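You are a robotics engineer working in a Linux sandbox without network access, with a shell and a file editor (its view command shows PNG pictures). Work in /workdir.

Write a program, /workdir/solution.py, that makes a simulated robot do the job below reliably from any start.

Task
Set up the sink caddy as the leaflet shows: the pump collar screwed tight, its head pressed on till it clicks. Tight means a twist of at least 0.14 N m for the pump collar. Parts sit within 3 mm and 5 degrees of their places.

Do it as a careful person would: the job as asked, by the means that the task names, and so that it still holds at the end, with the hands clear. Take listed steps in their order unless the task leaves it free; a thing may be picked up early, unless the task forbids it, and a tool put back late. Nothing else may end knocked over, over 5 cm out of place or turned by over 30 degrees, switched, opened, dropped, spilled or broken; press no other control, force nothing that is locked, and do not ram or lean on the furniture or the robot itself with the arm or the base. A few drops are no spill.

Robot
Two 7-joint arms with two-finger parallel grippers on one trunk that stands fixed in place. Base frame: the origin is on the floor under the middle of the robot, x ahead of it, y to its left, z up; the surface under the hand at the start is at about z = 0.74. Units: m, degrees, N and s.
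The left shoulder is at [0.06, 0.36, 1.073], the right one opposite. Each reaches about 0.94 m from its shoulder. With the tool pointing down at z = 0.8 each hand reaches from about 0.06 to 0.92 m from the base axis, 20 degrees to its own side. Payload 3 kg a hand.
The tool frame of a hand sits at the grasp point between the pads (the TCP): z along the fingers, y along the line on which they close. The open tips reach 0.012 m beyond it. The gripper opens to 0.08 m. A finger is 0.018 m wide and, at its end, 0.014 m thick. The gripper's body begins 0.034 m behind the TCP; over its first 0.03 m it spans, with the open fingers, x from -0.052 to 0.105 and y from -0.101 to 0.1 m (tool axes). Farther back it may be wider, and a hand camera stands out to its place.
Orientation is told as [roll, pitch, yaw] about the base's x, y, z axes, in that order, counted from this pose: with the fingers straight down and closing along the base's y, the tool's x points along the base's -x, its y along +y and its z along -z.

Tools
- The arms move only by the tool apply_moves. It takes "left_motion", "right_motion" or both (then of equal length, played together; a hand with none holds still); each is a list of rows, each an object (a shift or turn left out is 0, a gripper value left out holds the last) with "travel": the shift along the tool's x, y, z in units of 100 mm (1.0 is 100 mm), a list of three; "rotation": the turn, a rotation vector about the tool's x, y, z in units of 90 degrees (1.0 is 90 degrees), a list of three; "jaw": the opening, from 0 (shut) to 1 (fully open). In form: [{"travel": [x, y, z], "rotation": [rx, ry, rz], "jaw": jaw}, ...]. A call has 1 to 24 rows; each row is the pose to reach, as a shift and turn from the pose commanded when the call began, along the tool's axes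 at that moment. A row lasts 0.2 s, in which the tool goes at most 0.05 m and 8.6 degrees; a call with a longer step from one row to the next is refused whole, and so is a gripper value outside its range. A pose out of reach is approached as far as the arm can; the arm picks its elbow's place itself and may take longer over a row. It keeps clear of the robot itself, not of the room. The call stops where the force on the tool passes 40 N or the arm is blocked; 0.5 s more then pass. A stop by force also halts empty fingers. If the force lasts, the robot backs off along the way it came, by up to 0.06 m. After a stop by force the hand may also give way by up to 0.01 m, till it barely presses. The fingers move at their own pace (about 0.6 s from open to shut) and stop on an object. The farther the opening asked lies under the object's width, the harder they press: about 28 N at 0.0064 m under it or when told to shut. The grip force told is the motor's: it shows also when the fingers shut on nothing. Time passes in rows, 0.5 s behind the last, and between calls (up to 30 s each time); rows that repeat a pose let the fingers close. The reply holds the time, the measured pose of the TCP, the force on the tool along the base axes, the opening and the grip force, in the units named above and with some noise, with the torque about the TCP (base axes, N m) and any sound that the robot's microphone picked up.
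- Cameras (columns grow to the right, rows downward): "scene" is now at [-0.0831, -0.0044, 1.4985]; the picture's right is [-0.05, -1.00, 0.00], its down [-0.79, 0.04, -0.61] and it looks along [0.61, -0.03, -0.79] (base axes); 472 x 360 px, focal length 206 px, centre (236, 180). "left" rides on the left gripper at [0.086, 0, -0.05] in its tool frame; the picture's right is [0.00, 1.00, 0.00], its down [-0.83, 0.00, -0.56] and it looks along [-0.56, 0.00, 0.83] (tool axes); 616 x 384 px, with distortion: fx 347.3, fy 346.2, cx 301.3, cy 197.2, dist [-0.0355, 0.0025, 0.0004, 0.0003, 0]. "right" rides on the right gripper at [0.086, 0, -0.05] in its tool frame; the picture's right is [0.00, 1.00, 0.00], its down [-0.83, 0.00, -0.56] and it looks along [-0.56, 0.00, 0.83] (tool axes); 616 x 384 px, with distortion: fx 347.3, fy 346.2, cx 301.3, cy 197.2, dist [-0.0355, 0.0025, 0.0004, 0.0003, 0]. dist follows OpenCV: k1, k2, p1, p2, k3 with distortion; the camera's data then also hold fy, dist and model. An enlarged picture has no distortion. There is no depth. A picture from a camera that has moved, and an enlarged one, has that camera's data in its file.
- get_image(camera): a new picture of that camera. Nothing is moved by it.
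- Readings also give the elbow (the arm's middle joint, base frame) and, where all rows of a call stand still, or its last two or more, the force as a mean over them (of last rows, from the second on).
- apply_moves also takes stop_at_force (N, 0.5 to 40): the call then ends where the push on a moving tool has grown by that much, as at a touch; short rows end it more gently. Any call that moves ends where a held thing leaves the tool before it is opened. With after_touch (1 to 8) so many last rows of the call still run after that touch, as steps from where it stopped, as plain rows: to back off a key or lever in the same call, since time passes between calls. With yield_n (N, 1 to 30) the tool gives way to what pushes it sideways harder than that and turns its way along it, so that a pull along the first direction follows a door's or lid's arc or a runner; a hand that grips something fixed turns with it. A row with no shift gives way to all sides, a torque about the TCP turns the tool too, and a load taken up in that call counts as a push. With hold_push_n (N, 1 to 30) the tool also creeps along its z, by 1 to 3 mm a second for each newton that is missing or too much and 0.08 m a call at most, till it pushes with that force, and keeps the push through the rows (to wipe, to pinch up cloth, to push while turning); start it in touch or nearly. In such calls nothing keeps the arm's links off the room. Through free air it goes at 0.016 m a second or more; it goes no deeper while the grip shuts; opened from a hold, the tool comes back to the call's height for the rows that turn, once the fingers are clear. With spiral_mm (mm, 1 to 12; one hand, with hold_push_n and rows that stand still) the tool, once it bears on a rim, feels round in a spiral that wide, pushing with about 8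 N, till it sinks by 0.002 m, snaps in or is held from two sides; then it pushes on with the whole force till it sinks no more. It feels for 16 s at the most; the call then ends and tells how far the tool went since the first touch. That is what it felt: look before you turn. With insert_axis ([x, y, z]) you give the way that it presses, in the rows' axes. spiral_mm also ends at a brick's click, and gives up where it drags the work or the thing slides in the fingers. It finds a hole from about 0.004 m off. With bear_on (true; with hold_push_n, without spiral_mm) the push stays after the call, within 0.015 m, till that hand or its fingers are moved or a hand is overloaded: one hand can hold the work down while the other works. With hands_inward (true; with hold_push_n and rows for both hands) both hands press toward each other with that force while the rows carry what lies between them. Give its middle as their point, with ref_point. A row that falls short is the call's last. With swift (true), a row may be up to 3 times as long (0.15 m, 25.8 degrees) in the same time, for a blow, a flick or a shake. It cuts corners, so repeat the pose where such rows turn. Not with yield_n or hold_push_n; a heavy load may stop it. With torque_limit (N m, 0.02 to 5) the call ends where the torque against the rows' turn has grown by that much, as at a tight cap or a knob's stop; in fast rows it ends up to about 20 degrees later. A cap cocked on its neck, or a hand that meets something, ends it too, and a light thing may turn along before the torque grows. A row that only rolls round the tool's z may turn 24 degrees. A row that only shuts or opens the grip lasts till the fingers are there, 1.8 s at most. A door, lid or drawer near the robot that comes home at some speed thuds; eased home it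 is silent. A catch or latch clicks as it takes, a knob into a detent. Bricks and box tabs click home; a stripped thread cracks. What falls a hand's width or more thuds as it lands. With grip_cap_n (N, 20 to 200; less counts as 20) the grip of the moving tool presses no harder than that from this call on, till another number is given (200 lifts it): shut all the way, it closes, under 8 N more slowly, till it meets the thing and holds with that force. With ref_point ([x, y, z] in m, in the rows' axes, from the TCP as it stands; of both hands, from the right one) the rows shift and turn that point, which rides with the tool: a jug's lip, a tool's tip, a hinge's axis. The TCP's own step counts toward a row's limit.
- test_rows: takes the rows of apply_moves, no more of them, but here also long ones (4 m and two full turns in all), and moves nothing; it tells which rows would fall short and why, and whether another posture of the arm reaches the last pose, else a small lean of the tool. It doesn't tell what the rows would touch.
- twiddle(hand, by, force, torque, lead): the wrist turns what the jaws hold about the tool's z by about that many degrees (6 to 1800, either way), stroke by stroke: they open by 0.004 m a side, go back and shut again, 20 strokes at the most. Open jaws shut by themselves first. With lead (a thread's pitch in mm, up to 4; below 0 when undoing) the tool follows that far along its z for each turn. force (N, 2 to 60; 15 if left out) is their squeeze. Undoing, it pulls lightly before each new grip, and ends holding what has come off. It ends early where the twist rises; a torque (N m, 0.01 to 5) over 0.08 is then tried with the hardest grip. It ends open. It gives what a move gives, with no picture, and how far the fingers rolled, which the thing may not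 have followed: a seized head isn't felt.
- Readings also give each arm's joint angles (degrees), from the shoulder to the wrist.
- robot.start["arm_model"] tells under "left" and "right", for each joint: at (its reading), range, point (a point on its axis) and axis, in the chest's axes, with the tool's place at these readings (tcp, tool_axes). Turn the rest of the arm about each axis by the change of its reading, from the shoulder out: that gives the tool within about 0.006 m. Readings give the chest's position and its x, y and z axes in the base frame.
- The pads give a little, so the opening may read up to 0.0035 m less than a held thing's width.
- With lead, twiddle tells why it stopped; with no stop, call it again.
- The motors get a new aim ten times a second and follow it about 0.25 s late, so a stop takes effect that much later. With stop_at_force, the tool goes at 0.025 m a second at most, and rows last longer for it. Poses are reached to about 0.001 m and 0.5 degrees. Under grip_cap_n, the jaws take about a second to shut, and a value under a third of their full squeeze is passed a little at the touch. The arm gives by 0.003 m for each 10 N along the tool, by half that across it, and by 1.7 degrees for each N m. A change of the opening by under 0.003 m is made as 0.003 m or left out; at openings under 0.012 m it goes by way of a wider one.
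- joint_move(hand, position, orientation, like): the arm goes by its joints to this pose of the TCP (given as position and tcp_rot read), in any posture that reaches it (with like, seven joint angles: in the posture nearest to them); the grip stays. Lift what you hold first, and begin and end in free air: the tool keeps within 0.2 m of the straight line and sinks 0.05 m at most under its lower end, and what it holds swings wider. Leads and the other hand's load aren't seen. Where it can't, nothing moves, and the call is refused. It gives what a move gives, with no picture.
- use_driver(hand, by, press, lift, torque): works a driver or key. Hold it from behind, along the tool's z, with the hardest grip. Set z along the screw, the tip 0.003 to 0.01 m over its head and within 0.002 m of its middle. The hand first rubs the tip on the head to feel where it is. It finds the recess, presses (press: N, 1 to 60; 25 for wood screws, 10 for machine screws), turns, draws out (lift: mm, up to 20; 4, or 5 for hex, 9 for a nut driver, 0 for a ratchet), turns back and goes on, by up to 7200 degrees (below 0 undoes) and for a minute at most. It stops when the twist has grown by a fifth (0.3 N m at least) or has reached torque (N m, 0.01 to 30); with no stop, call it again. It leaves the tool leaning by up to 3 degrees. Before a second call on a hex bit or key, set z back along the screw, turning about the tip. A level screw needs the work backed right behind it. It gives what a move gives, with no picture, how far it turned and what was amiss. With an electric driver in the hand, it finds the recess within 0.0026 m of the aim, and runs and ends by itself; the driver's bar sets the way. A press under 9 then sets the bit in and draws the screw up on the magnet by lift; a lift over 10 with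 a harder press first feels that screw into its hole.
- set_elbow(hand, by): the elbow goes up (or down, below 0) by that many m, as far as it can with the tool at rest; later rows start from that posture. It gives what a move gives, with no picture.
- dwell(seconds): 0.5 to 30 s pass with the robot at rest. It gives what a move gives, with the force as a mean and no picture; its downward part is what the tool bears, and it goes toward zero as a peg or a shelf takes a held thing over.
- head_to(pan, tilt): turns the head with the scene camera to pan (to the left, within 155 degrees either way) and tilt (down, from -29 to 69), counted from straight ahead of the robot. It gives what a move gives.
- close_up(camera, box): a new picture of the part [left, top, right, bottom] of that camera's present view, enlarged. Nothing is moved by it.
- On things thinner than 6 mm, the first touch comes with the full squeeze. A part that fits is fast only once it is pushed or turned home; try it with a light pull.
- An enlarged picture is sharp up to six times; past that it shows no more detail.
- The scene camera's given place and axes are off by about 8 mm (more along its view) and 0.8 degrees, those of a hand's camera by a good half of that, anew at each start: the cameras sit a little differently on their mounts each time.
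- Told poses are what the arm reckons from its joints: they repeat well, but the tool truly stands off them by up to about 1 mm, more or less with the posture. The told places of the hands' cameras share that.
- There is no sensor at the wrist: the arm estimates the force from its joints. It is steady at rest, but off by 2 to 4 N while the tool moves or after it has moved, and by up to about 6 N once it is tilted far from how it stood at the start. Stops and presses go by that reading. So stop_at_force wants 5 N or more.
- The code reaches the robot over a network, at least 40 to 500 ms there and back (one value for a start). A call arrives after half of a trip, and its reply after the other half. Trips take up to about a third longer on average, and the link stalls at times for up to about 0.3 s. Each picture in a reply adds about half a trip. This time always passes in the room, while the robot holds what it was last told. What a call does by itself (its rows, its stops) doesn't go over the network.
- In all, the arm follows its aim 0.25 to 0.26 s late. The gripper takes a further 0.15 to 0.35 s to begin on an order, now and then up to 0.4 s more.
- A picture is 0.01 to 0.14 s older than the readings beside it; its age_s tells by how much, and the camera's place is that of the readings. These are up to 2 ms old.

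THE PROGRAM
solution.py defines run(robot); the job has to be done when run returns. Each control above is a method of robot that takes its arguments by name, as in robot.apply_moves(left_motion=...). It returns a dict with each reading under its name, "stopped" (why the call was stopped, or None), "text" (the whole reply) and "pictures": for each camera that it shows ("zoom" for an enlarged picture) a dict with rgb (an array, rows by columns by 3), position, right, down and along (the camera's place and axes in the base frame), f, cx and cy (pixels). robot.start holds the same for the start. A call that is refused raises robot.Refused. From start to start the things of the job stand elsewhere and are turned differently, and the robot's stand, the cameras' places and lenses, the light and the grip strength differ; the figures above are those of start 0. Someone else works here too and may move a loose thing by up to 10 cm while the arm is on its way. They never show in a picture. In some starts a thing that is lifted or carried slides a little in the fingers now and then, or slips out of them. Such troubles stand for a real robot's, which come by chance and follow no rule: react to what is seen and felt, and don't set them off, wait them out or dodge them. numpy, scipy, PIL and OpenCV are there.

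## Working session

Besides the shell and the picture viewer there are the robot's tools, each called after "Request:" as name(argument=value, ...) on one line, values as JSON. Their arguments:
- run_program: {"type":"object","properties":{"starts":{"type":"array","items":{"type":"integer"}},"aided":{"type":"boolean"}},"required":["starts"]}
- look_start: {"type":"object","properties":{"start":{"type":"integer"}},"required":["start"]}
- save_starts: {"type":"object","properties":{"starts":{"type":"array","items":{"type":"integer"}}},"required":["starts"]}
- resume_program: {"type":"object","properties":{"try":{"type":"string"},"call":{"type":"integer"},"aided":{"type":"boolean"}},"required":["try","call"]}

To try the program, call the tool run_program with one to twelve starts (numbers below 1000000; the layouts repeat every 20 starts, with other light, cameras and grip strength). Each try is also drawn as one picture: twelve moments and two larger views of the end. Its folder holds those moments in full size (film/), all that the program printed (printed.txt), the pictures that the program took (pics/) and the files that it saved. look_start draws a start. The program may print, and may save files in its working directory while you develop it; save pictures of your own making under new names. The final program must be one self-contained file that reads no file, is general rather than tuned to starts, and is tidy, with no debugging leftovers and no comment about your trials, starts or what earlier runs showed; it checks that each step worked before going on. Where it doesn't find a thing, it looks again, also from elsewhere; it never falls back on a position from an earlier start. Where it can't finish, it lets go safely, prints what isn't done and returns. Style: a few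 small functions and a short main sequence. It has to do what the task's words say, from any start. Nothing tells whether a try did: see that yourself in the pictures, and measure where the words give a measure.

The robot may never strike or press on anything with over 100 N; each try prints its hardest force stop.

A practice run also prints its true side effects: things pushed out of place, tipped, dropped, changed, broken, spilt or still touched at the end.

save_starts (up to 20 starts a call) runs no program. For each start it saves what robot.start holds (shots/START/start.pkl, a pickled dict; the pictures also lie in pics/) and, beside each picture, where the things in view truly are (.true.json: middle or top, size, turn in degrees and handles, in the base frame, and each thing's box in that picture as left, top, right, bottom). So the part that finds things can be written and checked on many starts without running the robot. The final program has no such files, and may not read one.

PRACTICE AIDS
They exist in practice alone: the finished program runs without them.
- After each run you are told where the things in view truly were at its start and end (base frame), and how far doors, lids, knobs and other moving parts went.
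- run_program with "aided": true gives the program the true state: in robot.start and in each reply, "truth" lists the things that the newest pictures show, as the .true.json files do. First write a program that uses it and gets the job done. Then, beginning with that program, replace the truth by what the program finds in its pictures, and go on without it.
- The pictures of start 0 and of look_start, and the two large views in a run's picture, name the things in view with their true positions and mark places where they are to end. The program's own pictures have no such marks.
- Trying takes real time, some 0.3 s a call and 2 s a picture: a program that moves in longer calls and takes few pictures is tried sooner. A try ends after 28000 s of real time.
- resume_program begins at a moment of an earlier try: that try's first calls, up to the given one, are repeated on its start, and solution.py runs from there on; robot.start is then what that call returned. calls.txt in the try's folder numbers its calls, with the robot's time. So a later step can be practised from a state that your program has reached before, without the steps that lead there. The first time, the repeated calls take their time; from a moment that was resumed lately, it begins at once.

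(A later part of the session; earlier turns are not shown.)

```bash
cd /workdir && cat src/c_vision.py src/e_finding.py
```

```text
# ------------------------------------------------------------------ pictures

OPPONENTS = np.array([(1, -1, 0), (0, 1, -1), (1 / 3, 1 / 3, 1 / 3)], np.float32)


class Slack:
    """A small unknown shift and turn, with the size to be expected of it."""

    def __init__(self, *spread):
        self.spread, self.offset, self.T = np.array(spread, float), np.zeros(6), np.eye(4)
        self.table_colour = np.zeros(3, np.float32)

    def add(self, step):
        self.offset = self.offset + step
        self.T = pose(self.offset[:3], self.offset[3:])


class Picture:
    """A picture with its camera, and the solids (shape, pose) of the robot that may hide something in it.

    The camera stands off its told place by its mount's error, and by a drift that differs with the arm's posture.
    """

    def __init__(self, data, mount, drift, screens=()):
        self.told = frame(data["position"], data["along"], data["down"])
        self.mount, self.drift, self.screens, self.memo = mount, drift, list(screens), {}
        self.focal = np.float32([data["f"], data.get("fy", data["f"])])
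        self.centre = np.float32([data["cx"], data["cy"]]) - 0.5
        self.bend = np.float32(data.get("dist", (0, 0)))
        self.size = np.array(data["rgb"].shape[1::-1])
        self.log = np.log(data["rgb"].astype(np.float32) + 15)
        self.cover(())

    @property
    def camera(self):
        return self.told @ self.mount.T @ self.drift.T

    def pixels(self, points):
        seen = carry(inv(self.camera).astype(np.float32), points.reshape(-1, 3).astype(np.float32))
        return self.project(*seen.T).reshape(points.shape[:-1] + (2,))

    def project(self, x, y, z):
        x, y = x / np.maximum(z, 1e-3), y / np.maximum(z, 1e-3)
        square = np.minimum(x * x + y * y, 4)
        bend = 1 + square * (self.bend[0] + self.bend[1] * square)
        return np.stack([x * bend * self.focal[0] + self.centre[0], y * bend * self.focal[1] + self.centre[1]], -1)

    def shows(self, points, border=3):
        pixels = self.pixels(points)
        return ((pixels > border) & (pixels < self.size - 1 - border)).all(-1)

    def pixel_size(self, point):
        return max(carry(inv(self.camera), point)[0, 2], 0.03) / self.focal[0]

    def blurred(self, sigma):
        sigma = 0.7 * 1.5 ** max(0, round(np.log(sigma / 0.7) / np.log(1.5)))
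        if sigma not in self.memo:
            self.memo[sigma] = cv2.GaussianBlur(self.log, (0, 0), sigma)
        return self.memo[sigma]

    def colours(self, sigma):
        """The picture's colours as in COLOURS."""
        return cv2.transform(self.blurred(sigma), OPPONENTS) - self.mount.table_colour

    def cover(self, solids):
        """Leave these solids and the robot out of the features from now on."""
        self.mask, self.covered = np.pad(np.ones(self.size[::-1] - 4, np.float32), 2), {}
        for shape, T in self.screens + list(solids):
            for hull in shape.hulls():
                points = carry(T, hull)
                pixels = self.pixels(points[carry(inv(self.camera), points)[:, 2] > 0.01])
                if len(pixels) > 3:
                    cv2.fillConvexPoly(self.mask, cv2.convexHull(pixels.round().astype(np.int32)), 0)

    def features(self, sigma):
        """The edges' doubled directions, spread by sigma, and the colours; each with the mask as a last channel."""
        if "edges" not in self.memo:
            dx, dy = [cv2.Sobel(self.colours(0.7) * np.float32([2.5, 2, 1]), -1, k, 1 - k, scale=1 / 8) for k in (1, 0)]
            xx, yy, xy = [(a * b).sum(2) for a, b in ((dx, dx), (dy, dy), (dx, dy))]
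            self.memo["edges"] = np.dstack([yy - xx, -2 * xy]) / (xx + yy + 0.05 ** 2)[..., None]
        if sigma not in self.covered:
            mask = self.mask[..., None]
            edges = cv2.GaussianBlur(self.memo["edges"] * mask, (0, 0), sigma) * mask * np.float32(min(np.hypot(1, sigma / 2), 2.3))
            self.covered[sigma] = np.dstack([edges, self.mask]), np.dstack([self.colours(sigma / 2), self.mask])
        return self.covered[sigma]

    def hidden(self, points, others=()):
        return ~self.shows(points) | hidden(points, self.camera[:3, 3], self.screens + list(others))


def hidden(points, eye, solids):
    out = np.zeros(len(points), bool)
    for shape, T in solids:
        if shape.in_line(carry(inv(T), points), carry(inv(T), eye)[0]):
            out |= shape.blocks(carry(inv(T), points), carry(inv(T), eye)[0], -0.0008)
    return out


def sample(layer, pixels):
    rows = pixels.reshape(-1, pixels.shape[-2], 2)
    return np.concatenate([cv2.remap(layer, rows[k:k + 30000], None, cv2.INTER_LINEAR, borderMode=cv2.BORDER_REPLICATE)
                           for k in range(0, len(rows), 30000)]).reshape(pixels.shape[:-1] + (-1,))


# ------------------------------------------------------------------ fitting a model's outline to the edges in pictures

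def match_edges(picture, shape, T, reach, others):
    """For the outline's points: their places, the directions across, the offsets to the best edge and its strength."""
    eye = picture.camera[:3, 3]
    points, tangents = shape.outline(carry(inv(T), eye)[0])
    points, tangents = carry(T, points), tangents @ T[:3, :3].T
    seen = ~picture.hidden(points, others)
    if seen.sum() < 8:
        return np.zeros((0, 3)), np.zeros((0, 3)), np.zeros(0), np.zeros(0)
    points, tangents = points[seen], tangents[seen]
    pixel = picture.pixel_size(points.mean(0))
    step, across = max(reach / 8, 0.6 * pixel, 0.00012), unit(np.cross(tangents, points - eye))
    offsets = np.arange(-int(reach / step) - 3, int(reach / step) + 4) * step
    strips = points[:, None, None] + offsets[:, None] * across[:, None, None] \
        + np.array([-2.5, 0, 2.5])[:, None, None] * step * tangents[:, None, None]
    strips = sample(picture.blurred(0.7 * step / pixel), picture.pixels(strips))
    slopes = strips[:, :, 2:] - strips[:, :, :-2]
    slopes = np.concatenate([slopes, 2 * (slopes - slopes.mean(-1, keepdims=True))], -1)
    sharp = np.maximum(norm(slopes.mean(1), axis=-1) - 0.7 * norm(slopes.std(1), axis=-1), 0)
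    left, middle, right, offsets = sharp[:, :-2], sharp[:, 1:-1], sharp[:, 2:], offsets[2:-2]
    strength = middle ** 2 / (middle ** 2 + 0.09 ** 2) * ((middle >= left) & (middle >= right))
    best = np.arange(len(points)), (strength * np.exp(-0.7 * (offsets / offsets[-1]) ** 2)).argmax(1)
    fraction = 0.5 * (right - left)[best] / np.maximum((2 * middle - left - right)[best], 1e-6)
    return points, across, offsets[best[1]] + np.clip(fraction, -0.5, 0.5) * step, strength[best]


LOOSE = (0.02, 0.02, 0.02, 20, 20, 20)
LEVEL = (0.02, 0.02, 0.0005, 0.1, 0.1, 20)
MOUNT = (0.01, 0.01, 0.01, 1, 1, 1)
DRIFT = (0.0007, 0.0007, 0.0005, 0.03, 0.03, 0.05)


def fit(shape, T, pictures, others=(), reach=0.005, give=LOOSE, axes=np.eye(4), free=None):
    """Move the model from T till its outline lies on the edges; returns the pose and how much of the outline does.

    give is how far it may shift along and turn about the given axes.  The slacks in free (if not given, the drifts of
    the pictures) are fitted too.
    """
    own = Slack(*give)
    slacks = [own] + list(dict.fromkeys([p.drift for p in pictures] if free is None else free))
    spread, finest = np.concatenate([slack.spread for slack in slacks]), 0.0007
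    for reach in np.r_[reach, np.geomspace(reach, finest, 2 + int(2 * np.log2(reach / finest)))]:
        pivot = frame(carry(T, shape.middle)[0], axes[:3, 2], axes[:3, 1])
        rows, offsets, strengths = [], [], []
        for picture in pictures:
            points, across, offset, strength = match_edges(picture, shape, T, reach, others)
            of_camera = levers(picture.camera, points, -across)
            rows.append(np.hstack([levers(pivot, points, across)] + [
                of_camera * (slack in (picture.mount, picture.drift)) for slack in slacks[1:]]))
            offsets.append(offset), strengths.append(strength)
        rows, offsets, strengths = np.vstack(rows), np.concatenate(offsets), np.concatenate(strengths)
        if len(offsets) < 20:
            return T, 0.0
        step, pull = np.zeros(len(spread)), np.concatenate([slack.offset for slack in slacks]) / spread ** 2
        for scale in reach * np.array([0.7, 0.5, 0.35, 0.3]):
            weighted = rows.T * strengths / (1 + ((offsets - rows @ step) / scale) ** 2) ** 2 / (25 * scale ** 2)
            step = np.linalg.solve(weighted @ rows + np.diag(spread ** -2), weighted @ offsets - pull)
        T = pivot @ pose(step[:3], step[3:6]) @ inv(pivot) @ T
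        for slack, part in zip(slacks, step.reshape(-1, 6)):
            slack.add(part)
    return T, float(np.mean(strengths * np.exp(-((offsets - rows @ step) / 0.0008) ** 2)))


def levers(axes, points, directions):
    """How far points move along the directions for each shift along and turn about the axes."""
    directions = directions @ axes[:3, :3]
    return np.c_[directions, np.radians(np.cross(carry(inv(axes), points), directions))]


# ------------------------------------------------------------------ searching for a model in pictures

def likeness(shape, poses, pictures, blur, count=96):
    """How well the model's outline and colours agree with the pictures, for each of the poses."""
    total, seen = np.zeros(len(poses)), np.zeros(len(poses))
    middles = (poses @ np.r_[shape.middle, 1])[:, :3]
    for picture in pictures:
        pixel = picture.pixel_size(np.median(middles, 0))
        shown = np.flatnonzero(picture.shows(middles, -shape.radius / pixel / 2))
        if not len(shown):
            continue
        T = (inv(picture.camera) @ poses[shown]).astype(np.float32)[:, :3]
        views = (np.einsum("nij,ni->nj", T[..., :3], T @ np.float32([*shape.middle, 1])) @ VIEWS.T).argmin(1)
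        sampled = shape.templates(views)[views, :count].transpose(0, 2, 1)
        (x, y, z), (tx, ty, tz), skin = [(T[..., :3] @ sampled[:, k:k + 3] + T[..., 3:] * (k != 3)).transpose(1, 0, 2) for k in (0, 3, 6)]
        edges, colours = picture.features(2 ** round(np.log2(max(blur / pixel, 1))))
        edges, colours = sample(edges, picture.project(x, y, z)), sample(colours, picture.project(*skin[..., ::2]))
        u, v = tx * z - x * tz, ty * z - y * tz
        along = (edges[..., 0] * (u * u - v * v) + edges[..., 1] * 2 * u * v) / (u * u + v * v + 1e-9)
        misfit = (((colours[..., :3].transpose(0, 2, 1) - sampled[:, 9:12, ::2]) / sampled[:, 12:, ::2]) ** 2).sum(1)
        total[shown] += along.mean(1) + 0.6 * (colours[..., 3] * (1 / (1 + (misfit / 4) ** 2) - 0.5)).mean(1)
        seen[shown] += edges[..., 2].mean(1)
    return total / (seen + 0.5)


def search(shape, seeds, pictures, settle, doubt, blur, tilt):
    """The best few distinct poses that grow from the seeds; settle sets poses down on what lies under them."""
    poses = seeds[np.argsort(-likeness(shape, seeds, pictures, blur, 16))[:len(seeds) // 8]]
    poses = poses[np.argsort(doubt(poses) - likeness(shape, poses, pictures, blur, 48))[:600]]
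    poses = poses[distinct(shape, poses, 60)]
    for size in blur * np.geomspace(1, 0.25, 7):
        shifts = RANDOM.normal(size=(len(poses), 24, 6)) * RANDOM.uniform(0.2, 1.5, (len(poses), 24, 1)) * size
        shifts[:, 0] = 0
        middles = carry(poses, shape.middle[None])
        turns = np.degrees(shifts[..., 3:] / shape.radius) * (1.5 * tilt, 1.5 * tilt, 1.5)
        tries = settle((pose(middles + shifts[..., :3], turns) @ pose(-middles) @ poses[:, None]).reshape(-1, 4, 4))
        scores = (likeness(shape, tries, pictures, size, 64) - doubt(tries)).reshape(len(poses), -1)
        order = np.argsort(-scores.max(1))[:max(6, int(0.65 * len(poses)))]
        poses = tries.reshape(len(poses), -1, 4, 4)[order, scores.argmax(1)[order]]
    return poses[distinct(shape, poses, 4)]


def distinct(shape, poses, count):
    """Numbers of the first poses that differ from all before them."""
    marks, left, out = carry(poses, shape.middle + np.r_[np.eye(3), -np.eye(3)] * (shape.high - shape.low) / 2), np.arange(len(poses)), []
    while len(left) and len(out) < count:
        out.append(left[0])
        left = left[norm(marks[left] - marks[left[0]], axis=-1).max(1) > 0.3 * shape.radius]
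    return out


# ------------------------------------------------------------------ finding things

def grid_points(xs, ys, zs):
    return np.stack(np.meshgrid(np.arange(*xs), np.arange(*ys), zs, indexing="ij"), -1).astype(np.float32)


def colour_share(colour, points, pictures):
    """For each point, in how large a share of the pictures that show it it has this colour."""
    mean, tolerance = np.float32(COLOURS[colour]).reshape(2, 3)
    total, seen = 0, 0
    for picture in pictures:
        colours = sample(picture.features(2)[1], picture.pixels(points))
        misfit = (((colours[..., :3] - mean) / tolerance) ** 2).sum(-1)
        total, seen = total + colours[..., 3] / (1 + (misfit / 4) ** 2), seen + colours[..., 3]
    return total / (seen + 0.5)


def note_table_colour(picture):
    """Learn from a picture from above what the table looks like in this camera."""
    points = grid_points((0.42, 0.8, 0.01), (-0.6, 0.5, 0.01), [TABLE_Z]).reshape(-1, 3)
    colours = sample(picture.colours(1), picture.pixels(points[~picture.hidden(points)])[None])[0] + picture.mount.table_colour
    colours = colours[np.abs(colours[:, :2] - (0.19, 0.36)).max(1) < 0.12]
    picture.mount.table_colour = np.median(colours[colours[:, 2] > np.median(colours[:, 2]) - 0.1], 0) - np.float32(0.04 * Z)


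def table_edge(pictures, across, span, along):
    """Where, within the span along the axis across, the longest straight edge runs in the table's plane."""
    offsets, slopes, steps = np.arange(*span, 0.002), np.linspace(-0.05, 0.05, 11), np.arange(*along, 0.01)
    way, places = X + Y - across, offsets[:, None, None] + slopes[:, None] * (steps - steps.mean())
    points, total = places[..., None] * across + steps[:, None] * way + TABLE_Z * Z, 0
    for picture in pictures:
        pixels = picture.pixels(points)
        edges, (u, v) = sample(picture.features(2)[0], pixels), np.moveaxis(unit(picture.pixels(points + 0.001 * way) - pixels), -1, 0)
        total = total + (edges[..., 0] * (u * u - v * v) + edges[..., 1] * 2 * u * v).sum(-1)
    return places[np.unravel_index(total.argmax(), total.shape)]


def settler(world, name):
    """A function that sets poses of this thing down on the table, the board or the caddy."""
    points = SHAPES[name].surface(SHAPES[name].radius / 5)
    slabs = [(inv(world.poses[slab]).astype(np.float32), SHAPES[slab].pieces[0]["half"])
             for slab in ("board", "caddy") if slab in world.poses and name not in FURNITURE]

    def settle(poses):
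        placed = carry(poses.astype(np.float32), points)
        heights = placed[..., 2] - TABLE_Z
        for into, half in slabs:
            x, y = np.moveaxis(np.abs(placed @ into[:2, :3].T + into[:2, 3]), -1, 0)
            heights = heights - 2 * half[2] * ((x < half[0]) & (y < half[1]))
        poses[:, 2, 3] -= heights.min(1)
        return poses
    return settle


def seeds_for(world, name, pictures, near, count=30000):
    """Resting poses of the thing, strewn where the pictures have its colour."""
    shape, (colour, rests) = SHAPES[name], SOUGHT[name]
    step = max(0.005, shape.radius / 15)
    spots = grid_points((world.front, 1.1, step), (-0.8, world.wall, step), TABLE_Z + np.array([0.018, 0.03, 0.045, 0.065, 0.09]))
    spots = spots[norm(spots[..., 0, :2] - near[:2], axis=-1) < near[2]]
    weights = colour_share(colour, spots, pictures) * (world.distance(spots, far=0.004) > 0.003)
    weights = (weights.max(1) + 0.02).astype(float) ** 5
    spots = spots[RANDOM.choice(len(spots), count, p=weights / weights.sum()), 0] + RANDOM.uniform(-0.5, 0.5, (count, 3)) * step
    skin = shape.skin()
    marks = RANDOM.choice(skin[np.isclose(skin[:, 3:9], COLOURS[colour]).all(1), :3], count)
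    return pose(spots, np.outer(RANDOM.uniform(0, 360, count), Z)) @ pose(turn=rests)[RANDOM.integers(len(rests), size=count)] @ pose(-marks)


def find(world, name, pictures, near=(0.6, 0, 1)):
    """The likeliest pose of the thing within near = (x, y, radius), and how well it agrees with the pictures."""
    shape, settle, large = SHAPES[name], settler(world, name), name in FURNITURE
    core = shape.skin()[:30, :3]
    for picture in pictures:
        picture.cover(world.solids(name))

    def doubt(poses):
        overlap = np.maximum(-world.distance(carry(poses, core), far=0.001) - 0.002, 0).mean(1)
        return 0 if large else 200 * overlap + lean(poses) / 1500 * (name in ("cup", "grid", "head"))

    found = search(shape, settle(seeds_for(world, name, pictures, near)), pictures, settle, doubt,
                   blur=max(0.004, shape.radius / 15), tilt=not large)
    scores = likeness(shape, found, pictures, 0.003 if large else 0.001) - doubt(found)
    return found[scores.argmax()], scores.max()
```

```bash
cd /workdir && cat src/d_arms.py src/f_planning.py
```

```text
# ------------------------------------------------------------------ the arms

DOWN = turned(Y, 180)
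CAMERA = frame((0.086, 0, -0.05), (-0.5616, 0, 0.8274), (-0.8274, 0, -0.5616))


def hand_points(width, step=0.008):
    finger, fine, coarse = FINGER.surface(step * 0.6) + Y * width / 2, PALM.surface(step), PALM.surface(step * 1.4)
    return np.r_[fine[fine[:, 2] > -0.07], coarse[coarse[:, 2] <= -0.07], finger, finger * (1, -1, 1)].astype(np.float32)


class Arm:
    """Kinematics, bulk and plain moves of one arm."""

    def __init__(self, link, side):
        model, chest = link.now["arm_model"][side], np.array(link.now["chest position"])
        self.link, self.side, self.zero = link, side, np.array(model["at"])
        self.low, self.high = np.array(model["range"]).T + [[6], [-6]]
        self.high[5] = 130
        self.pivots, self.axes = np.array(model["point"]) + chest, unit(np.array(model["axis"]))
        self.tool = frame(model["tcp"] + chest, model["tool_axes"][2], model["tool_axes"][1])
        self.balls = self.bulk()
        self.mount = Slack(*MOUNT)  # how the camera truly sits, from its told place
        self.load = None            # name of what the hand holds, and its pose in the tool's frame

    def bulk(self):
        """Balls that cover the links: the link's number, the middle and the radius."""
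        (shoulder, _, upper, elbow, wrist, _, flange), axes = self.pivots, self.axes
        back = axes[4] * np.sign(axes[4] @ (elbow - wrist))
        balls = [(2, shoulder + s * (upper - shoulder), 0.072) for s in (0.35, 0.6, 0.85)]
        balls += [(2, elbow + s * axes[3], 0.066) for s in (-0.05, 0, 0.05)]
        balls += [(4, wrist + s * back, 0.064) for s in (0.36, 0.3, 0.24, 0.18, 0.12)]
        balls += [(4, wrist + s * back + side * axes[5], 0.056) for s in (0, 0.07) for side in (-0.07, 0, 0.07)]
        balls += [(5, flange - s * self.tool[:3, 2], 0.057) for s in (0.06, 0.1, 0.14)]
        return [np.array(column) for column in zip(*balls)]

    joints = property(lambda self: np.array(self.link.now[self.side + "_joint angles"]))
    width = property(lambda self: self.link.now[self.side + "_gripper_width"])
    force = property(lambda self: np.array(self.link.now[self.side + "_force"]))

    @property
    def pose(self):
        T = pose(self.link.now[self.side + "_position"])
        T[:3, :3] = Rotation.from_euler("xyz", self.link.now[self.side + "_tcp_rot"], degrees=True).as_matrix()
        return T @ DOWN

    def links(self, joints):
        steps = pose(self.pivots, (np.atleast_2d(joints) - self.zero)[..., None] * self.axes) @ pose(-self.pivots)
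        for k in range(1, 7):
            steps[:, k] = steps[:, k - 1] @ steps[:, k]
        return steps

    def tool_at(self, joints):
        return self.links(joints)[:, 6] @ self.tool

    def balls_at(self, joints):
        link, middles, radii = self.balls
        return carry(self.links(joints)[:, link], middles[:, None])[:, :, 0], radii

    def solve(self, goals, joints, rounds=30):
        """Postures near the given ones that bring the tool to the goals, and whether they do."""
        joints = np.array(np.broadcast_to(joints, goals.shape[:-2] + (7,)), float).reshape(-1, 7)
        for _ in range(rounds):
            links = self.links(joints)
            tool = links[:, 6] @ self.tool
            axes = (links[..., :3, :3] @ self.axes[..., None])[..., 0]
            levers = tool[:, None, :3, 3] - carry(links, self.pivots[:, None])[:, :, 0]
            J = np.concatenate([np.cross(axes, levers), 0.3 * axes], 2)
            error = np.c_[goals[..., :3, 3] - tool[:, :3, 3], 0.3 * np.radians(turn_of(goals @ inv(tool)))]
            if np.abs(error).max() < 1e-4:
                break
            step = np.degrees(J @ np.linalg.solve(J.swapaxes(1, 2) @ J + 2e-4 * np.eye(6), error[..., None]))[..., 0]
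            joints = np.clip(joints + step / np.maximum(1, np.abs(step).max(1, keepdims=True) / 25), self.low, self.high)
        return joints, norm(error, axis=1) < 1e-3

    def move(self, goal, speed=0.15, **options):
        """Go straight to the goal; tells why the arm was stopped, or None."""
        distance, angle = gap(self.pose, goal)
        count = int(max(distance / speed / 0.2, angle / 7)) + 1
        steps = between(np.eye(4), inv(self.pose) @ goal, np.arange(1, count + 1) / count)[:24]
        rows = [dict(travel=list(10 * T[:3, 3]), rotation=list(turn_of(T) / 90)) for T in steps]
        stopped = self.rows(rows, **options)
        return stopped if stopped or count <= 24 else self.move(goal, speed, **options)

    def rows(self, rows, **options):
        return self.link.call("apply_moves", **{self.side + "_motion": rows}, **options)["stopped"]

    def grip(self, width):
        self.rows([dict(jaw=float(np.clip(width / 0.08, 0, 1)))])

    def swing(self, joints, goal=None):
        """Go by the joints to this posture, in stretches short enough for the robot to accept."""
        start = self.joints
        tools = self.tool_at(np.linspace(start, joints, 9))
        chord = np.linspace(tools[0, :3, 3], tools[-1, :3, 3], 9)
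        if norm(tools[:, :3, 3] - chord, axis=1).max() > 0.08 or tools[:, 2, 3].min() < chord[:, 2].min() - 0.03:
            self.swing((start + joints) / 2)
            return self.swing(joints, goal)
        goal = tools[-1] if goal is None else goal
        angles = Rotation.from_matrix((goal @ DOWN)[:3, :3]).as_euler("xyz", degrees=True)
        stopped = self.link.call("joint_move", hand=self.side, position=list(goal[:3, 3]), orientation=list(angles),
                                 like=list(joints))["stopped"]
        if stopped:
            raise Trouble(f"the {self.side} arm was stopped: {stopped}")


class Link:
    """The robot with its newest readings."""

    def __init__(self, robot):
        self.robot, self.now = robot, dict(robot.start)

    def call(self, name, **arguments):
        try:
            reply = getattr(self.robot, name)(**arguments)
        except self.robot.Refused as why:
            raise Trouble(f"{name} was refused: {why}")
        self.now.update(reply)
        return reply


# ------------------------------------------------------------------ the room and paths through it

class World:
    """What stands where."""
    FAR = 0.06

    def __init__(self, robot):
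        self.link = Link(robot)
        self.arms = [Arm(self.link, side) for side in ("left", "right")]
        self.poses, self.done = {"mast": np.eye(4)}, []
        self.wall, self.front = 0.54, 0.25      # y of the side wall, x of the table's near edge

    def solids(self, *but):
        return [(SHAPES[name], T) for name, T in self.poses.items() if name not in but + ("mast", "unknown")]

    def other(self, arm):
        return self.arms[arm is self.arms[0]]

    def distance(self, points, skip=(), far=FAR, floor=True):
        """How far points are from the table, the side wall and the things that stand about; at most far."""
        flat = points.reshape(-1, 3)
        x, y, z = np.ascontiguousarray(flat.T, np.float32)
        out = np.minimum(np.minimum(z - np.float32(TABLE_Z * floor), np.float32(self.wall) - y), np.float32(far))
        for name, T in self.poses.items():
            if name not in skip:
                shape = SHAPES[name]
                middle, half = carry(T, shape.middle)[0], np.abs(T[:3, :3]) @ (shape.high - shape.low) / 2 + far
                low, high = np.float32([middle - half, middle + half])
                near = np.flatnonzero((z < high[2]) & (x > low[0]) & (x < high[0]) & (y > low[1]) & (y < high[1]))
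                if len(near):
                    out[near] = np.minimum(out[near], shape.distance(carry(inv(T), flat[near])))
        return out.reshape(points.shape[:-1])

    def room_for_arm(self, arm, joints):
        """Clearance of the arm's links from the room, and of the links and the hand from the other arm."""
        middles, radii = arm.balls_at(joints)
        room = (self.distance(middles, far=0.12) - radii).min(1)
        (mine, my_radii), (theirs, their_radii) = with_hand(arm, joints), with_hand(self.other(arm), self.other(arm).joints)
        apart = norm(mine[:, :, None] - theirs[0], axis=-1) - my_radii[:, None] - their_radii
        return np.minimum(room, apart.min((1, 2)))

    def room_for(self, arm, joints):
        """Clearance of the whole arm with what it holds."""
        points = hand_points(arm.width, 0.016)
        if arm.load:
            points = np.r_[points, carry(arm.load[1], SHAPES[arm.load[0]].surface(0.008))]
        return np.minimum(self.room_for_arm(arm, joints), self.distance(carry(arm.tool_at(joints), points)).min(1))

    def free_way(self, arm, a, b, margin=0.02):
        """Whether the arm can swing from a to b; close to its ends the way may be as tight as they are."""
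        count = int(np.abs(b - a).max() / 2.5) + 3
        room = self.room_for(arm, np.linspace(a, b, count))
        from_a = np.linspace(0, np.abs(b - a).max(), count) * 0.0004
        return (room >= np.minimum(margin, np.minimum(room[0] + from_a, room[-1] + from_a[::-1]) - 0.002)).all()

    def route(self, arm, goal):
        """Postures by which the arm can swing to the goal posture, or None."""
        start = arm.joints
        if self.free_way(arm, start, goal):
            return [goal]
        lifted = [arm.solve(pose(np.outer((0.06, 0.12, 0.2), (-0.2, 0, 1))) @ arm.tool_at(q), q)[0] for q in (start, goal)]
        vias = (start + goal) / 2 + RANDOM.normal(size=(60, 7)) * np.linspace(5, 35, 60)[:, None]
        vias = np.clip(np.r_[lifted[0], lifted[1], vias], arm.low, arm.high)
        vias = vias[self.room_for(arm, vias) > 0.03]
        firsts = [start] + [q for q in lifted[0] if self.free_way(arm, start, q)][-1:]
        lasts = [goal] + [q for q in lifted[1] if self.free_way(arm, q, goal)][-1:]
        if self.free_way(arm, firsts[-1], lasts[-1]):
            return firsts[1:] + lasts[::-1]
        for via in vias[:25]:
            first = next((k for k, q in enumerate(firsts) if self.free_way(arm, q, via)), None)
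            last = None if first is None else next((k for k, q in enumerate(lasts) if self.free_way(arm, via, q)), None)
            if last is not None:
                return firsts[1:first + 1] + [via] + lasts[last::-1]
        return None

    def postures(self, arm, goals):
        """For each goal the best posture that reaches it clear of the room, and its cost (inf if there is none)."""
        goals = goals.reshape(-1, 4, 4)
        inward = 1 if arm.side == "left" else 0
        seeds = np.array([arm.joints] + [(a, 10, b, 110, c, 60, d) for a, b, c in ((0, 0, 0), (30, -20, 50), (-20, 30, -50))
                                         for d in (-130, 30)])
        goals = np.repeat(goals, len(seeds), 0)
        joints, reached = arm.solve(goals, np.tile(seeds, (len(goals) // len(seeds), 1)))
        room = np.full(len(goals), -1.0)
        if reached.any():
            room[reached] = self.room_for_arm(arm, joints[reached])
        slack = np.minimum(joints - arm.low, arm.high - joints)
        cost = (np.maximum(0, 20 - slack) ** 2).sum(1) / 400 + np.maximum(0, 45 - joints[:, 3]) / 20 \
            + np.maximum(0, 0.045 - room) * 40 + np.abs(joints[:, [0, 2, 4]]).sum(1) / 300 + norm(joints - arm.joints, axis=1) / 600
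        cost = np.where(room > 0.012, cost, np.inf).reshape(-1, len(seeds))
        return joints.reshape(-1, len(seeds), 7)[np.arange(len(cost)), cost.argmin(1)], cost.min(1)

    def go(self, arm, goals, costs=0.0, margin=0.03):
        """Swing to the cheapest of the goals to which there is a way, and tell which that is."""
        goals = goals.reshape(-1, 4, 4)
        joints, cost = self.postures(arm, goals)
        cost = np.where(self.room_for(arm, joints) > margin, cost + costs, np.inf)
        for k in np.argsort(cost)[:min(6, np.isfinite(cost).sum())]:
            if self.follow(arm, joints[k], goals[k]):
                return k
        raise Trouble(f"no way for the {arm.side} arm")

    def follow(self, arm, joints, goal=None):
        if goal is not None and np.abs(joints - arm.joints).max() < 15 and sum(gap(arm.pose, goal) / np.array((0.003, 1))) < 1:
            return True
        route = self.route(arm, joints)
        for q in route or ():
            arm.swing(q, goal if q is route[-1] else None)
        return bool(route)


def with_hand(arm, joints):
    """The arm's balls and a few more that cover its hand."""
    middles, radii = arm.balls_at(joints)
    hand = carry(arm.tool_at(joints), np.array([(0, -0.06, -0.075), (0, 0.06, -0.075), (0, 0, -0.01), (0.08, 0, -0.065)]))
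    return np.concatenate([middles, hand], 1), np.r_[radii, 0.068, 0.068, 0.06, 0.035]



# ------------------------------------------------------------------ where the parts go and how they can be held

ROUND, SQUARE, OBLONG, PLAIN = [turned(Z, np.arange(0, 360, step)) for step in (15, 90, 180, 360)]

# In the leaflet's order: what each part sits on, its place there, how deep it goes in (mm) and its symmetries.
PARTS = {"bottle": ("caddy", (-80, -11, 15), 19, SQUARE), "collar": ("bottle", (0, 0, 92), 78, ROUND),
         "head": ("collar", (0, 0, 30), 11, PLAIN), "grid": ("caddy", (0, -12, 15), 19, OBLONG),
         "scourer": ("grid", (0, 0, 6), 36, np.array([np.eye(4), pose((0, 0, 0.09), (180, 0, 0))])),
         "cup": ("caddy", (80, -11, 15), 19, ROUND), "brush": ("cup", (0, 0, 6), 32, ROUND), "rail": ("caddy", (0, 50, 10), 24, OBLONG)}

# The ways to hold each part: middle (mm), closing direction, width (mm) and reluctance.
HOLDS = {
    "bottle": [((0, 0, 70), Y, 50, 0), ((0, 0, 55), Y, 50, 0.2)] + [((0, 0, 99), way, 24, 2) for way in circle(24)[:6]],
    "collar": [((0, 0, 9), Y, 33, 0), ((0, 13, 9), Z, 17.5, 4), ((0, 0, 29), Y, 13.6, 3)] + [((0, 0, z), Y, 6.2, 3) for z in (-30, -45, -60)],
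    "head": [((0, 0, z), way, 25, abs(way[1]) + (z - 14) / 4) for way in ROUND[[0, 1, 2, 3, 4, -4, -3, -2, -1], :3, 0] for z in (14, 18)]
    + [((0, -28, 17), X, 7.6, 4), ((0, -15, 16), Y, 54.7, 3)],
    "grid": [((0, 42.5, 34), Y, 3, 0), ((0, 42.5, 34), X, 38, 0.5), ((0, 0, 3), X, 38, 1)],
    "scourer": [((0, 0, 72), Y, 68, 0), ((0, 0, 72), X, 30, 0), ((0, 18, 72), X, 30, 0.3), ((0, -18, 72), X, 30, 0.3)],
    "cup": [((0, 0, 34), Y, 54, 0), ((0, 25.4, 34), Y, 3, 1), ((0, 0, 20), Y, 54, 0.5)],
    "brush": [((0, 0, 62), Y, 30, 0), ((0, 0, 35), Y, 42, 0.5)],
    "rail": [((x, 0, 136), Y, 8, abs(x) / 30) for x in (0, -25, 25)],
}
SPARE = 0.013       # how much wider than a part the fingers open
HOVER = 0.07        # how far back from a grasp the hand stops to look


def place_of(world, name):
    """Where the part is to end."""
    on, offset = PARTS[name][:2]
    return frame((world.poses[on] @ pose(np.array(offset) / 1000))[:3, 3], Z, world.poses["caddy"][:3, 1])


def grasps_of(name):
    """The tool poses on the part at which the hand is clear of it, their widths and their reluctances."""
    shape = SHAPES[name]
    if "grasps" not in shape.memo:
        found = []
        for middle, closing, width, reluctance in HOLDS[name]:
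            for back in (0, 0.004, 0.008)[:3 if name in ("head", "collar") else 1]:
                tools = every(frame(np.array(middle) / 1000, -Y if closing is Z else -Z, closing), turned(Y, np.arange(0, 360, 15)), OBLONG, pose(-back * Z))
                tools = tools[shape.distance(carry(tools, PALM.surface(0.008))).min(1) > 0.003]
                tools = tools[shape.distance(carry(tools, hand_points(width / 1000 + 0.004))).min(1) > 0.001]
                found += [(tool, width / 1000, reluctance + 60 * back) for tool in tools]
        shape.memo["grasps"] = [np.array(column) for column in zip(*found)]
    return shape.memo["grasps"]


def way_out(world, name, T, skip=()):
    """The shift, upward if possible, by which the part comes free of what is around it."""
    ways = unit(np.r_[[Z], Z + 0.4 * circle(8), Z + circle(8)])
    points = carry(T, SHAPES[name].surface(0.004)) + ways[:, None, None] * np.linspace(0.015, 0.075, 7)[:, None, None]
    room = world.distance(points, skip + (name,), 0.006).min((1, 2))
    return 0.075 * (Z if name == "rail" else ways[(room + 0.02 * ways[:, 2]).argmax()])


def holding_costs(world, name, T, shift, skip=(), wanted=None):
    """Cost and posture for each arm, symmetry and grasp of holding the part at T, coming or going by the shift."""
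    grasps, widths, reluctance = grasps_of(name)
    if PARTS[name][3] is ROUND and lean(T) > 3:
        T = frame(T[:3, 3], T[:3, 2], np.cross(Z, T[:3, 2]))
    tools = every(T, PARTS[name][3], grasps).reshape(-1, len(grasps), 4, 4)
    tilt = 180 - lean(tools)
    cost = np.where((tilt < 95) & (True if wanted is None else wanted), reluctance / 2 + (tilt / 60) ** 2, np.inf)
    for width in np.unique(widths):
        points, left = hand_points(width + SPARE), np.isfinite(cost) & (widths == width)
        tightest = np.full(cost.shape, 0.012)
        for back, share in ((0, 0), (0.012, 0), (0.03, 0), (0.05, 0), (HOVER, 0), (0, 0.25), (0, 0.5), (0, 0.75), (0, 1)):
            if left.any():
                room = world.distance(carry(np.float32(pose(share * shift + 0.001 * Z) @ tools[left] @ pose(-back * Z)), points), skip + (name,), 0.012).min(1)
                tightest[left] = np.minimum(tightest[left], room if back or share or (room < 0.0025).all() else np.where(room < 0.0025, room, 1))
                left &= tightest >= 0.0025
        cost[:, widths == width] += np.where(left, ((0.012 - tightest) / 0.007) ** 2, np.inf)[:, widths == width]
    costs, postures = np.full((2,) + cost.shape, np.inf), np.zeros((2,) + cost.shape + (7,))
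    free = np.isfinite(cost)
    for k, arm in enumerate(world.arms if free.any() else ()):
        joints, effort = world.postures(arm, tools[free])
        for ends in (tools[free] @ pose(-HOVER * Z), pose(shift) @ tools[free]):
            there, reached = arm.solve(ends, joints)
            effort[~reached | (np.abs(there - joints).max(1) > 45) | (world.room_for_arm(arm, there) < 0.012)] = np.inf
        costs[k][free], postures[k][free] = cost[free] + effort, joints
    return costs, postures, tools


class Transfer:
    """The cheapest way to take a part at one pose and put it down at another with the same grasp."""

    def __init__(self, world, name, taking, goal, depth=0.0, skip=()):
        self.name, self.goal, self.rise = name, goal, Z * (depth + 0.015)
        self.putting = holding_costs(world, name, goal, self.rise, skip, np.isfinite(taking[0]).any((0, 1)))
        total = taking[0].min(1) + self.putting[0].min(1)
        side, grasp = np.unravel_index(total.argmin(), total.shape)
        self.cost, self.arm, self.width = total.min(), world.arms[side], grasps_of(name)[1][grasp]
        (self.take_joints, self.take), (self.put_joints, self.put) = [
            (postures[side, k, grasp], tools[k, grasp])
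            for costs, postures, tools in (taking, self.putting) for k in [costs[side, :, grasp].argmin()]]


def taking_costs(world, name, T, skip=()):
    return holding_costs(world, name, T, way_out(world, name, T, skip), skip)


def free_spots(world, name, avoid=()):
    """Roomy places on the table, best first and well apart."""
    spots = grid_points((world.front + 0.07, 0.75, 0.02), (-0.55, world.wall - 0.14, 0.02), [TABLE_Z + 0.01]).reshape(-1, 3)
    low = world.distance(spots, (name,), 0.1, floor=False)
    high = np.min([world.distance(spots + z * Z, (name, "board", "caddy"), 0.16, floor=False) for z in (0.03, 0.1)], 0)
    worth = np.where(low > SHAPES[name].radius + 0.01, high + np.minimum(low, 0.08), -1) - 0.1 * norm(spots[:, :2] - (0.45, -0.1), axis=1)
    for place in avoid:
        worth -= np.maximum(0, 0.25 - norm(spots[:, :2] - place[:2], axis=1))
    while worth.max() > 0:
        spot = spots[worth.argmax()]
        worth[norm(spots - spot, axis=1) < 0.15] = -1
        yield spot


def resting_poses(world, name, avoid=()):
    """Poses in which the part could be set down for a while."""
    rests = ON_SIDE[:1] if name in ("collar", "rail") else STANDING + ON_SIDE[:int(lean(world.poses[name]) > 45)]
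    for spot in list(free_spots(world, name, avoid))[:3]:
        poses = every(pose(spot), turned(Z, np.arange(0, 360, 90)), pose(turn=rests), pose(-SHAPES[name].middle))
        yield from settler(world, name)(poses[:1] if PARTS[name][3] is ROUND and len(rests) == 1 and name != "collar" else poses)


def plan(world, name):
    """The next transfer that brings the part nearer to its place: there, by way of a free spot, or of what is in the way."""
    taking, goal, depth = taking_costs(world, name, world.poses[name]), place_of(world, name), PARTS[name][2] / 1000
    best = Transfer(world, name, taking, goal, depth)
    best.final, least = True, best.cost
    for stop in resting_poses(world, name) if least > 4.5 and np.isfinite(taking[0]).any() else ():
        first = Transfer(world, name, taking, stop)
        if np.isfinite(first.cost):
            cost = 1.5 + first.cost / 2 + Transfer(world, name, taking_costs(world, name, stop), goal, depth).cost
            if cost < least:
                best, least, first.final = first, cost, False
            if least < 4.5 + taking[0].min():
                break
    if np.isfinite(least):
        return best
    raise Trouble(f"no way to take the {name}")
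```

```bash
cd /workdir && cat src/g_looking.py src/h_actions.py src/z_main.py dev/hooks.py
```

```text
# ------------------------------------------------------------------ looking

def hand_solids(arm):
    return [(PALM, arm.pose)] + [(FINGER, T) for T in every(arm.pose, OBLONG, pose(Y * arm.width / 2))]


def shoot(world, arm):
    data = world.link.call("get_image", camera=arm.side)["pictures"][arm.side]
    picture = Picture(data, arm.mount, Slack(*DRIFT), hand_solids(arm)[1:] + hand_solids(world.other(arm)))
    if not arm.mount.table_colour.any():
        note_table_colour(picture)
    return picture


def enlarge(world, arm, picture, name, T):
    """A close-up of the thing from where the picture was just taken, or that picture if there is nothing to gain."""
    points = carry(T, SHAPES[name].skin()[:300, :3])
    pixels = picture.pixels(points[picture.shows(points)])
    if len(pixels) < 30:
        return picture
    half = max(np.ptp(pixels, axis=0) / picture.size * 0.6 + 0.03) * picture.size
    if half[0] > 0.4 * picture.size[0]:
        return picture
    middle = np.clip((pixels.min(0) + pixels.max(0)) / 2, half, picture.size - half)
    data = world.link.call("close_up", camera=arm.side, box=np.r_[middle - half, middle + half].round().astype(int).tolist())
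    return Picture(data["pictures"]["zoom"], arm.mount, picture.drift, picture.screens)


def view(world, arm, eyes, point, costs=0.0, rolls=(0, 180)):
    """A picture of the point from the best of these places."""
    eyes = np.reshape(eyes, (-1, 3))
    down = np.where(np.abs(unit(point - eyes)[:, 2:]) > 0.9, -X, -Z)
    goals = every(frame(eyes, point - eyes, down), turned(Z, np.array(rolls)), inv(CAMERA))
    world.go(arm, goals, np.repeat(np.broadcast_to(costs, len(eyes)), len(rolls)))
    return shoot(world, arm)


def view_of(world, arm, name, T, earlier=(), slant=45):
    """A picture of the thing from where most of it is seen, at about this slant and across the earlier pictures."""
    middle, points = carry(T, SHAPES[name].middle)[0], carry(T, SHAPES[name].skin()[:50, :3])
    ways = np.concatenate([np.cos(up) * circle(12) + np.sin(up) * Z for up in np.radians([25, 45, 70])])
    eyes, costs = middle + ways * (0.24 + SHAPES[name].radius / 2), np.abs(np.degrees(np.arcsin(ways[:, 2])) - slant) / 60
    for k, eye in enumerate(eyes):
        costs[k] += 4 * hidden(points, eye, world.solids(name) + hand_solids(world.other(arm))).mean()
    for picture in earlier:
        costs += 1.5 * (ways @ unit(picture.camera[:3, 3] - middle)) ** 4
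    return view(world, arm, eyes, middle, costs)


def park(world, arm):
    world.go(arm, pose((0.3, 0.38, 1.18) if arm.side == "left" else (0.3, -0.5, 1.15)) @ DOWN, margin=0)


def refine(world, name, T, pictures, give=(0.004, 0.004, 0.002, 6, 6, 6)):
    """Fit a thing that is at rest; a part that nearly stands upright is tried as standing."""
    shape, others = SHAPES[name], world.solids(name)
    if name in FURNITURE:
        return fit(shape, T, pictures, others, 0.008, LEVEL, free=())
    T, score = fit(shape, T, pictures, others, 0.004, give)
    if lean(T) < 8:
        level = frame(carry(T, shape.middle)[0], Z, T[:3, 1]) @ pose(-shape.middle)
        level = level if name == "rail" else settler(world, name)(level[None])[0]
        if gap(T, level)[0] < 0.005:
            level, level_score = fit(shape, level, pictures, others, 0.002, LEVEL)
            if level_score > score - 0.04:
                return level, level_score
    return T, score


def calibrate(world, overviews):
    """Find the caddy, and learn from views of it how the hands' cameras sit."""
    caddy, score = find(world, "caddy", overviews)
    if score < 0.25:
        raise Trouble("the caddy was not found")
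    top, pictures = caddy[:3, 3] + 0.017 * Z, []
    for arm, side in zip(world.arms, (1, -1)):
        for offset, rolls in (((-0.15, 0.08 * side, 0.28), (180,)), ((0, 0.17 * side, 0.3), (-90 * side,)), ((0, 0, 0.36), (0, 30, -30))):
            pictures.append(view(world, arm, top + offset + np.outer((0, 0.04, 0.08), Z - X), top, (0, 1, 2), rolls))
        park(world, arm)
    free = [arm.mount for arm in world.arms] + [picture.drift for picture in pictures]
    world.poses["caddy"], score = fit(SHAPES["caddy"], caddy, pictures, (), 0.012, LEVEL, free=free)
    return pictures


def survey(world):
    """Find everything on the table."""
    left, right = world.arms
    world.poses["unknown"] = np.eye(4)
    pictures = [view(world, arm, (0.55, y, 1.22), np.array((0.58, y, TABLE_Z)), rolls=(180,)) for arm, y in ((right, -0.22), (left, 0.25))]
    park(world, right)
    pictures += calibrate(world, pictures)
    for name in ("board", "leaflet"):
        world.poses[name] = refine(world, name, find(world, name, pictures)[0], pictures)[0]
    world.wall = table_edge(pictures, Y, (0.47, 0.8), (0.4, 0.9)).min() + 0.005
    world.front = table_edge(pictures, X, (0.15, 0.42), (-0.5, 0.5)).min() - 0.005
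    board = world.poses["board"][:3, 3]
    for arm, offsets in ((right, ((0.07, -0.33), (-0.12, -0.3))), (left, ((0.07, 0.14), (-0.12, 0.12), (-0.12, -0.1), (0.07, -0.08)))):
        for x, y in offsets:
            pictures.append(view(world, arm, board + (x, y, 0.42) + np.outer((0, 0.05, 0.1), -X), board + y * Y, (0, 1, 2)))
        park(world, arm)
    del world.poses["unknown"]
    world.poses["rail"] = refine(world, "rail", world.poses["board"] @ pose((-0.08, 0.07, 0.012)), pictures)[0]
    for name in ("scourer", "bottle", "cup", "grid", "brush", "collar", "head"):
        T, score = find(world, name, pictures)
        world.poses[name] = refine(world, name, T, pictures)[0]
    return pictures


# ------------------------------------------------------------------ taking and putting

def go_above(world, arm, joints, tool):
    if not world.follow(arm, arm.solve(tool, joints)[0][0], tool):
        raise Trouble(f"no way for the {arm.side} arm")


def take(world, job):
    """Look at the part from close by, grip it and lift it."""
    arm, name, planned = job.arm, job.name, world.poses[job.name]
    arm.grip(job.width + SPARE)
    go_above(world, arm, job.take_joints, job.take @ pose(-HOVER * Z))
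    picture = enlarge(world, arm, shoot(world, arm), name, planned)
    T, score = fit(SHAPES[name], planned, [picture], world.solids(name), 0.003, (0.003, 0.003, 0.0005, 2, 2, 4), free=())
    if score < 0.25:
        raise Trouble(f"the {name} is not where it was")
    world.poses[name], tool = T, T @ inv(planned) @ job.take
    shift = way_out(world, name, T)
    stopped = arm.move(tool @ pose(-0.025 * Z), 0.08) or arm.move(tool, stop_at_force=8)
    if stopped:
        arm.move(tool @ pose(-HOVER * Z))
        raise Trouble(f"the hand met something on its way to the {name}")
    arm.grip(0)
    arm.load = name, inv(arm.pose) @ world.poses.pop(name)
    arm.move(pose(shift) @ arm.pose, 0.08)


def weigh_up(world, arm, second):
    """Measure where the caddy stands and how the part sits in the hand; the other arm lends a second view."""
    name, held = arm.load
    T, other = arm.pose @ held, world.other(arm)
    wide = [shoot(world, arm)]
    close = [enlarge(world, arm, wide[0], name, T)]
    if second:
        wide.append(shoot(world, other) if second == "stay" else view_of(world, other, name, T, wide, 25))
        close.append(enlarge(world, other, wide[1], name, T))
    others = world.solids("caddy") + [(SHAPES[name], T)]
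    caddy, score = fit(SHAPES["caddy"], world.poses["caddy"], wide, others, 0.003, (0.001, 0.001, 0.0003, 0.05, 0.05, 0.5), free=[p.drift for p in wide[1:]])
    move_caddy(world, caddy)
    T, score = fit(SHAPES[name], T, close, world.solids(), 0.004, (0.004, 0.001, 0.004, 3, 8, 3), arm.pose, free=())
    arm.load = name, inv(arm.pose) @ T


def move_caddy(world, caddy):
    change = caddy @ inv(world.poses["caddy"])
    for name in ["caddy"] + world.done:
        world.poses[name] = change @ world.poses[name]


def tool_for(arm, goal):
    """The tool pose that brings what the hand holds to the goal with the least turning."""
    name, held = arm.load
    if PARTS[name][3] is ROUND:
        return frame(goal[:3, 3], goal[:3, 2], (arm.pose @ held)[:3, 1]) @ inv(held)
    tools = every(goal, PARTS[name][3], inv(held))
    return tools[gap(arm.pose, tools)[1].argmin()]


def lower(arm, tool, force=6):
    """Go down to the tool pose and a little past it, till something bears; tells how far above it the hand stopped."""
    stopped = arm.pose[2, 3] - tool[2, 3] > 0.008 and arm.move(pose(0.006 * Z) @ tool, 0.02, stop_at_force=force)
    if not stopped:
        arm.move(pose(-0.004 * Z) @ tool, 0.008, stop_at_force=force)
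    return arm.pose[2, 3] - tool[2, 3]


def let_go(world, arm, width):
    name, held = arm.load
    world.poses[name], arm.load = arm.pose @ held, None
    arm.grip(width + SPARE)
    arm.move(arm.pose @ pose(-HOVER * Z), 0.08)


def set_down(world, job):
    arm = job.arm
    go_above(world, arm, job.put_joints, pose(job.rise + 0.01 * Z) @ job.put)
    weigh_up(world, arm, None)
    goal = job.goal
    tool = tool_for(arm, goal)
    arm.move(pose(0.008 * Z) @ tool, 0.05)
    lower(arm, tool)
    let_go(world, arm, job.width)


def insert(world, job):
    arm, name = job.arm, job.name
    go_above(world, arm, job.put_joints, pose(job.rise + 0.01 * Z) @ job.put)
    for second in ("go", "stay"):
        weigh_up(world, arm, second)
        tool = tool_for(arm, place_of(world, name))
        arm.move(pose(job.rise - 0.009 * Z) @ tool, 0.05)
    short = lower(arm, tool)
    note("short", name, short)
    if short > 0.006:
        arm.rows([{}] * 2, hold_push_n=10, spiral_mm=4, insert_axis=list(-arm.pose[2, :3]))
        note("short", name, lower(arm, tool))
    enlarge(world, world.other(arm), shoot(world, world.other(arm)), name, arm.pose @ arm.load[1])
    let_go(world, arm, job.width)
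    check(world, arm, name)
    world.done.append(name)


def check(world, arm, name):
    pictures = [enlarge(world, a, shoot(world, a), name, world.poses[name]) for a in world.arms]
    world.poses[name], score = fit(SHAPES[name], world.poses[name], pictures, world.solids(name), 0.004, (0.003,) * 3 + (4,) * 3)
    note("rel", name, 1000 * (inv(world.poses["caddy"]) @ world.poses[name])[:3, 3], turn_of(inv(world.poses["caddy"]) @ world.poses[name]))


def run(robot):
    world = World(robot)
    survey(world)
    for name in PARTS:
        if name in ("collar", "head"):
            world.poses[name + " "] = world.poses[name]; SHAPES[name + " "] = SHAPES[name]
            del world.poses[name]
            continue
        while name not in world.done:
            job = plan(world, name)
            take(world, job)
            (insert if job.final else set_down)(world, job)
            for arm in (job.arm, world.other(job.arm)):
                park(world, arm)


# ---- dev hooks
import pickle as _pk, time as _tm, traceback as _tb, os as _os
_log = open("log.txt", "w"); _W = [None]; _n = [0]; _pics = []; _calls = [0]
def note(*a):
    t = _W[0].link.now.get("t", 0) if _W[0] else 0
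    print("%6.1f #%d" % (t, _calls[0]), *[np.round(x, 4).tolist() if isinstance(x, (np.ndarray, float, np.floating)) else x for x in a], file=_log, flush=True)
_World_init = World.__init__
def _wi(self, robot):
    _World_init(self, robot); _W[0] = self
World.__init__ = _wi
_call = Link.call
def _c(self, name, **a):
    _calls[0] += 1
    try: r = _call(self, name, **a)
    except Trouble as e: note("REFUSED", e); raise
    if name not in ("get_image", "close_up"):
        side = a.get("hand") or ("left" if "left_motion" in a else "right")
        opts = {k: v for k, v in a.items() if k not in ("left_motion", "right_motion", "position", "orientation", "like", "hand", "insert_axis")}
        extra = {k: v for k, v in r.items() if not k.startswith(("left_", "right_", "chest", "head")) and k not in ("text", "pictures", "t", "truth", "stopped")}
        rows = a.get(side + "_motion", [])
        note("   ", name[:5], side[0], len(rows), "jaw" if rows and "jaw" in rows[-1] else "", opts or "", "p", np.array(r[side + "_position"]), "F", np.round(r[side + "_force"], 1), "w", r[side + "_gripper_width"], r[side + "_finger_force"], r["stopped"] or "", extra or "")
    return r
Link.call = _c
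_Pinit = Picture.__init__
def _pi(self, data, *a):
    _Pinit(self, data, *a); self.rgb = data["rgb"]; self.no = len(_pics)
    w = _W[0]
    _pics.append(dict({k: v for k, v in data.items() if k != "rgb"}, rgb=cv2.imencode(".jpg", data["rgb"], [1, 95])[1], cam=[x.side for x in w.arms if x.mount is a[0]][0], call=_calls[0],
                      tools=[(x.pose, x.width, x.load) for x in w.arms], poses=dict(w.poses), done=list(w.done), drift=id(a[1])))
Picture.__init__ = _pi
_fit = fit
def fit(shape, T, pictures, others=(), *a, **k):
    T1, s = _fit(shape, T, pictures, others, *a, **k)
    name = [n for n in SHAPES if SHAPES[n] is shape][0]; m = pose(shape.middle)
    note("  fit", name, [p.no for p in pictures] if len(pictures) < 5 else len(pictures), "%.2f" % s, "d", np.round(1000 * ((T1 @ m)[:3, 3] - (T @ m)[:3, 3]), 1), np.round(turn_of(T1 @ inv(T)), 1), "at", (T1 @ m)[:3, 3], "lean %.1f" % lean(T1))
    if len(pictures) < 5:
        for P in pictures:
            im = P.rgb[:, :, ::-1].copy(); pts = carry(T1, shape.outline(carry(inv(T1), P.camera[:3, 3])[0])[0])
            pts = pts[~P.hidden(pts, others)] if len(pts) else pts
            for u in P.pixels(pts): cv2.circle(im, tuple(int(round(x * 8)) for x in u), 6, (0, 255, 0), -1, cv2.LINE_AA, 3)
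            cv2.putText(im, "%d %s %.2f" % (P.no, name, s), (4, 16), 0, 0.55, (0, 255, 255), 1)
            cv2.imwrite("o%03d_%s.jpg" % (P.no, name), im)
    return T1, s
_find = find
def find(world, name, *a, **k):
    T, s = _find(world, name, *a, **k); note("  find", name, "%.2f" % s, carry(T, SHAPES[name].middle)[0], "lean %.0f" % lean(T)); return T, s
_plan = plan
def plan(world, name, *a, **k):
    t = _tm.process_time(); p = _plan(world, name, *a, **k)
    note("PLAN", p.name, p.arm.side, "cost %.1f w %.0f tilt %.0f/%.0f" % (p.cost, p.width * 1000, 180 - lean(p.take), 180 - lean(p.put)), "final" if p.final else p.goal[:2, 3], "%.0fs" % (_tm.process_time() - t)); return p
_Tinit = Trouble.__init__
def _ti(self, *a): Exception.__init__(self, *a); note("TROUBLE", *a)
Trouble.__init__ = _ti
_run = run
def run(robot):
    try: _run(robot)
    except Exception: _log.write(_tb.format_exc()); print(_tb.format_exc()[-400:])
    w = _W[0]; note("END", w.done, "cpu %.0f" % _tm.process_time())
    _pk.dump(dict(pics=_pics, mounts={a.side: (a.mount.offset, a.mount.table_colour) for a in w.arms}, poses=w.poses, wall=w.wall, front=w.front, done=w.done), open("data.pkl", "wb"))
```

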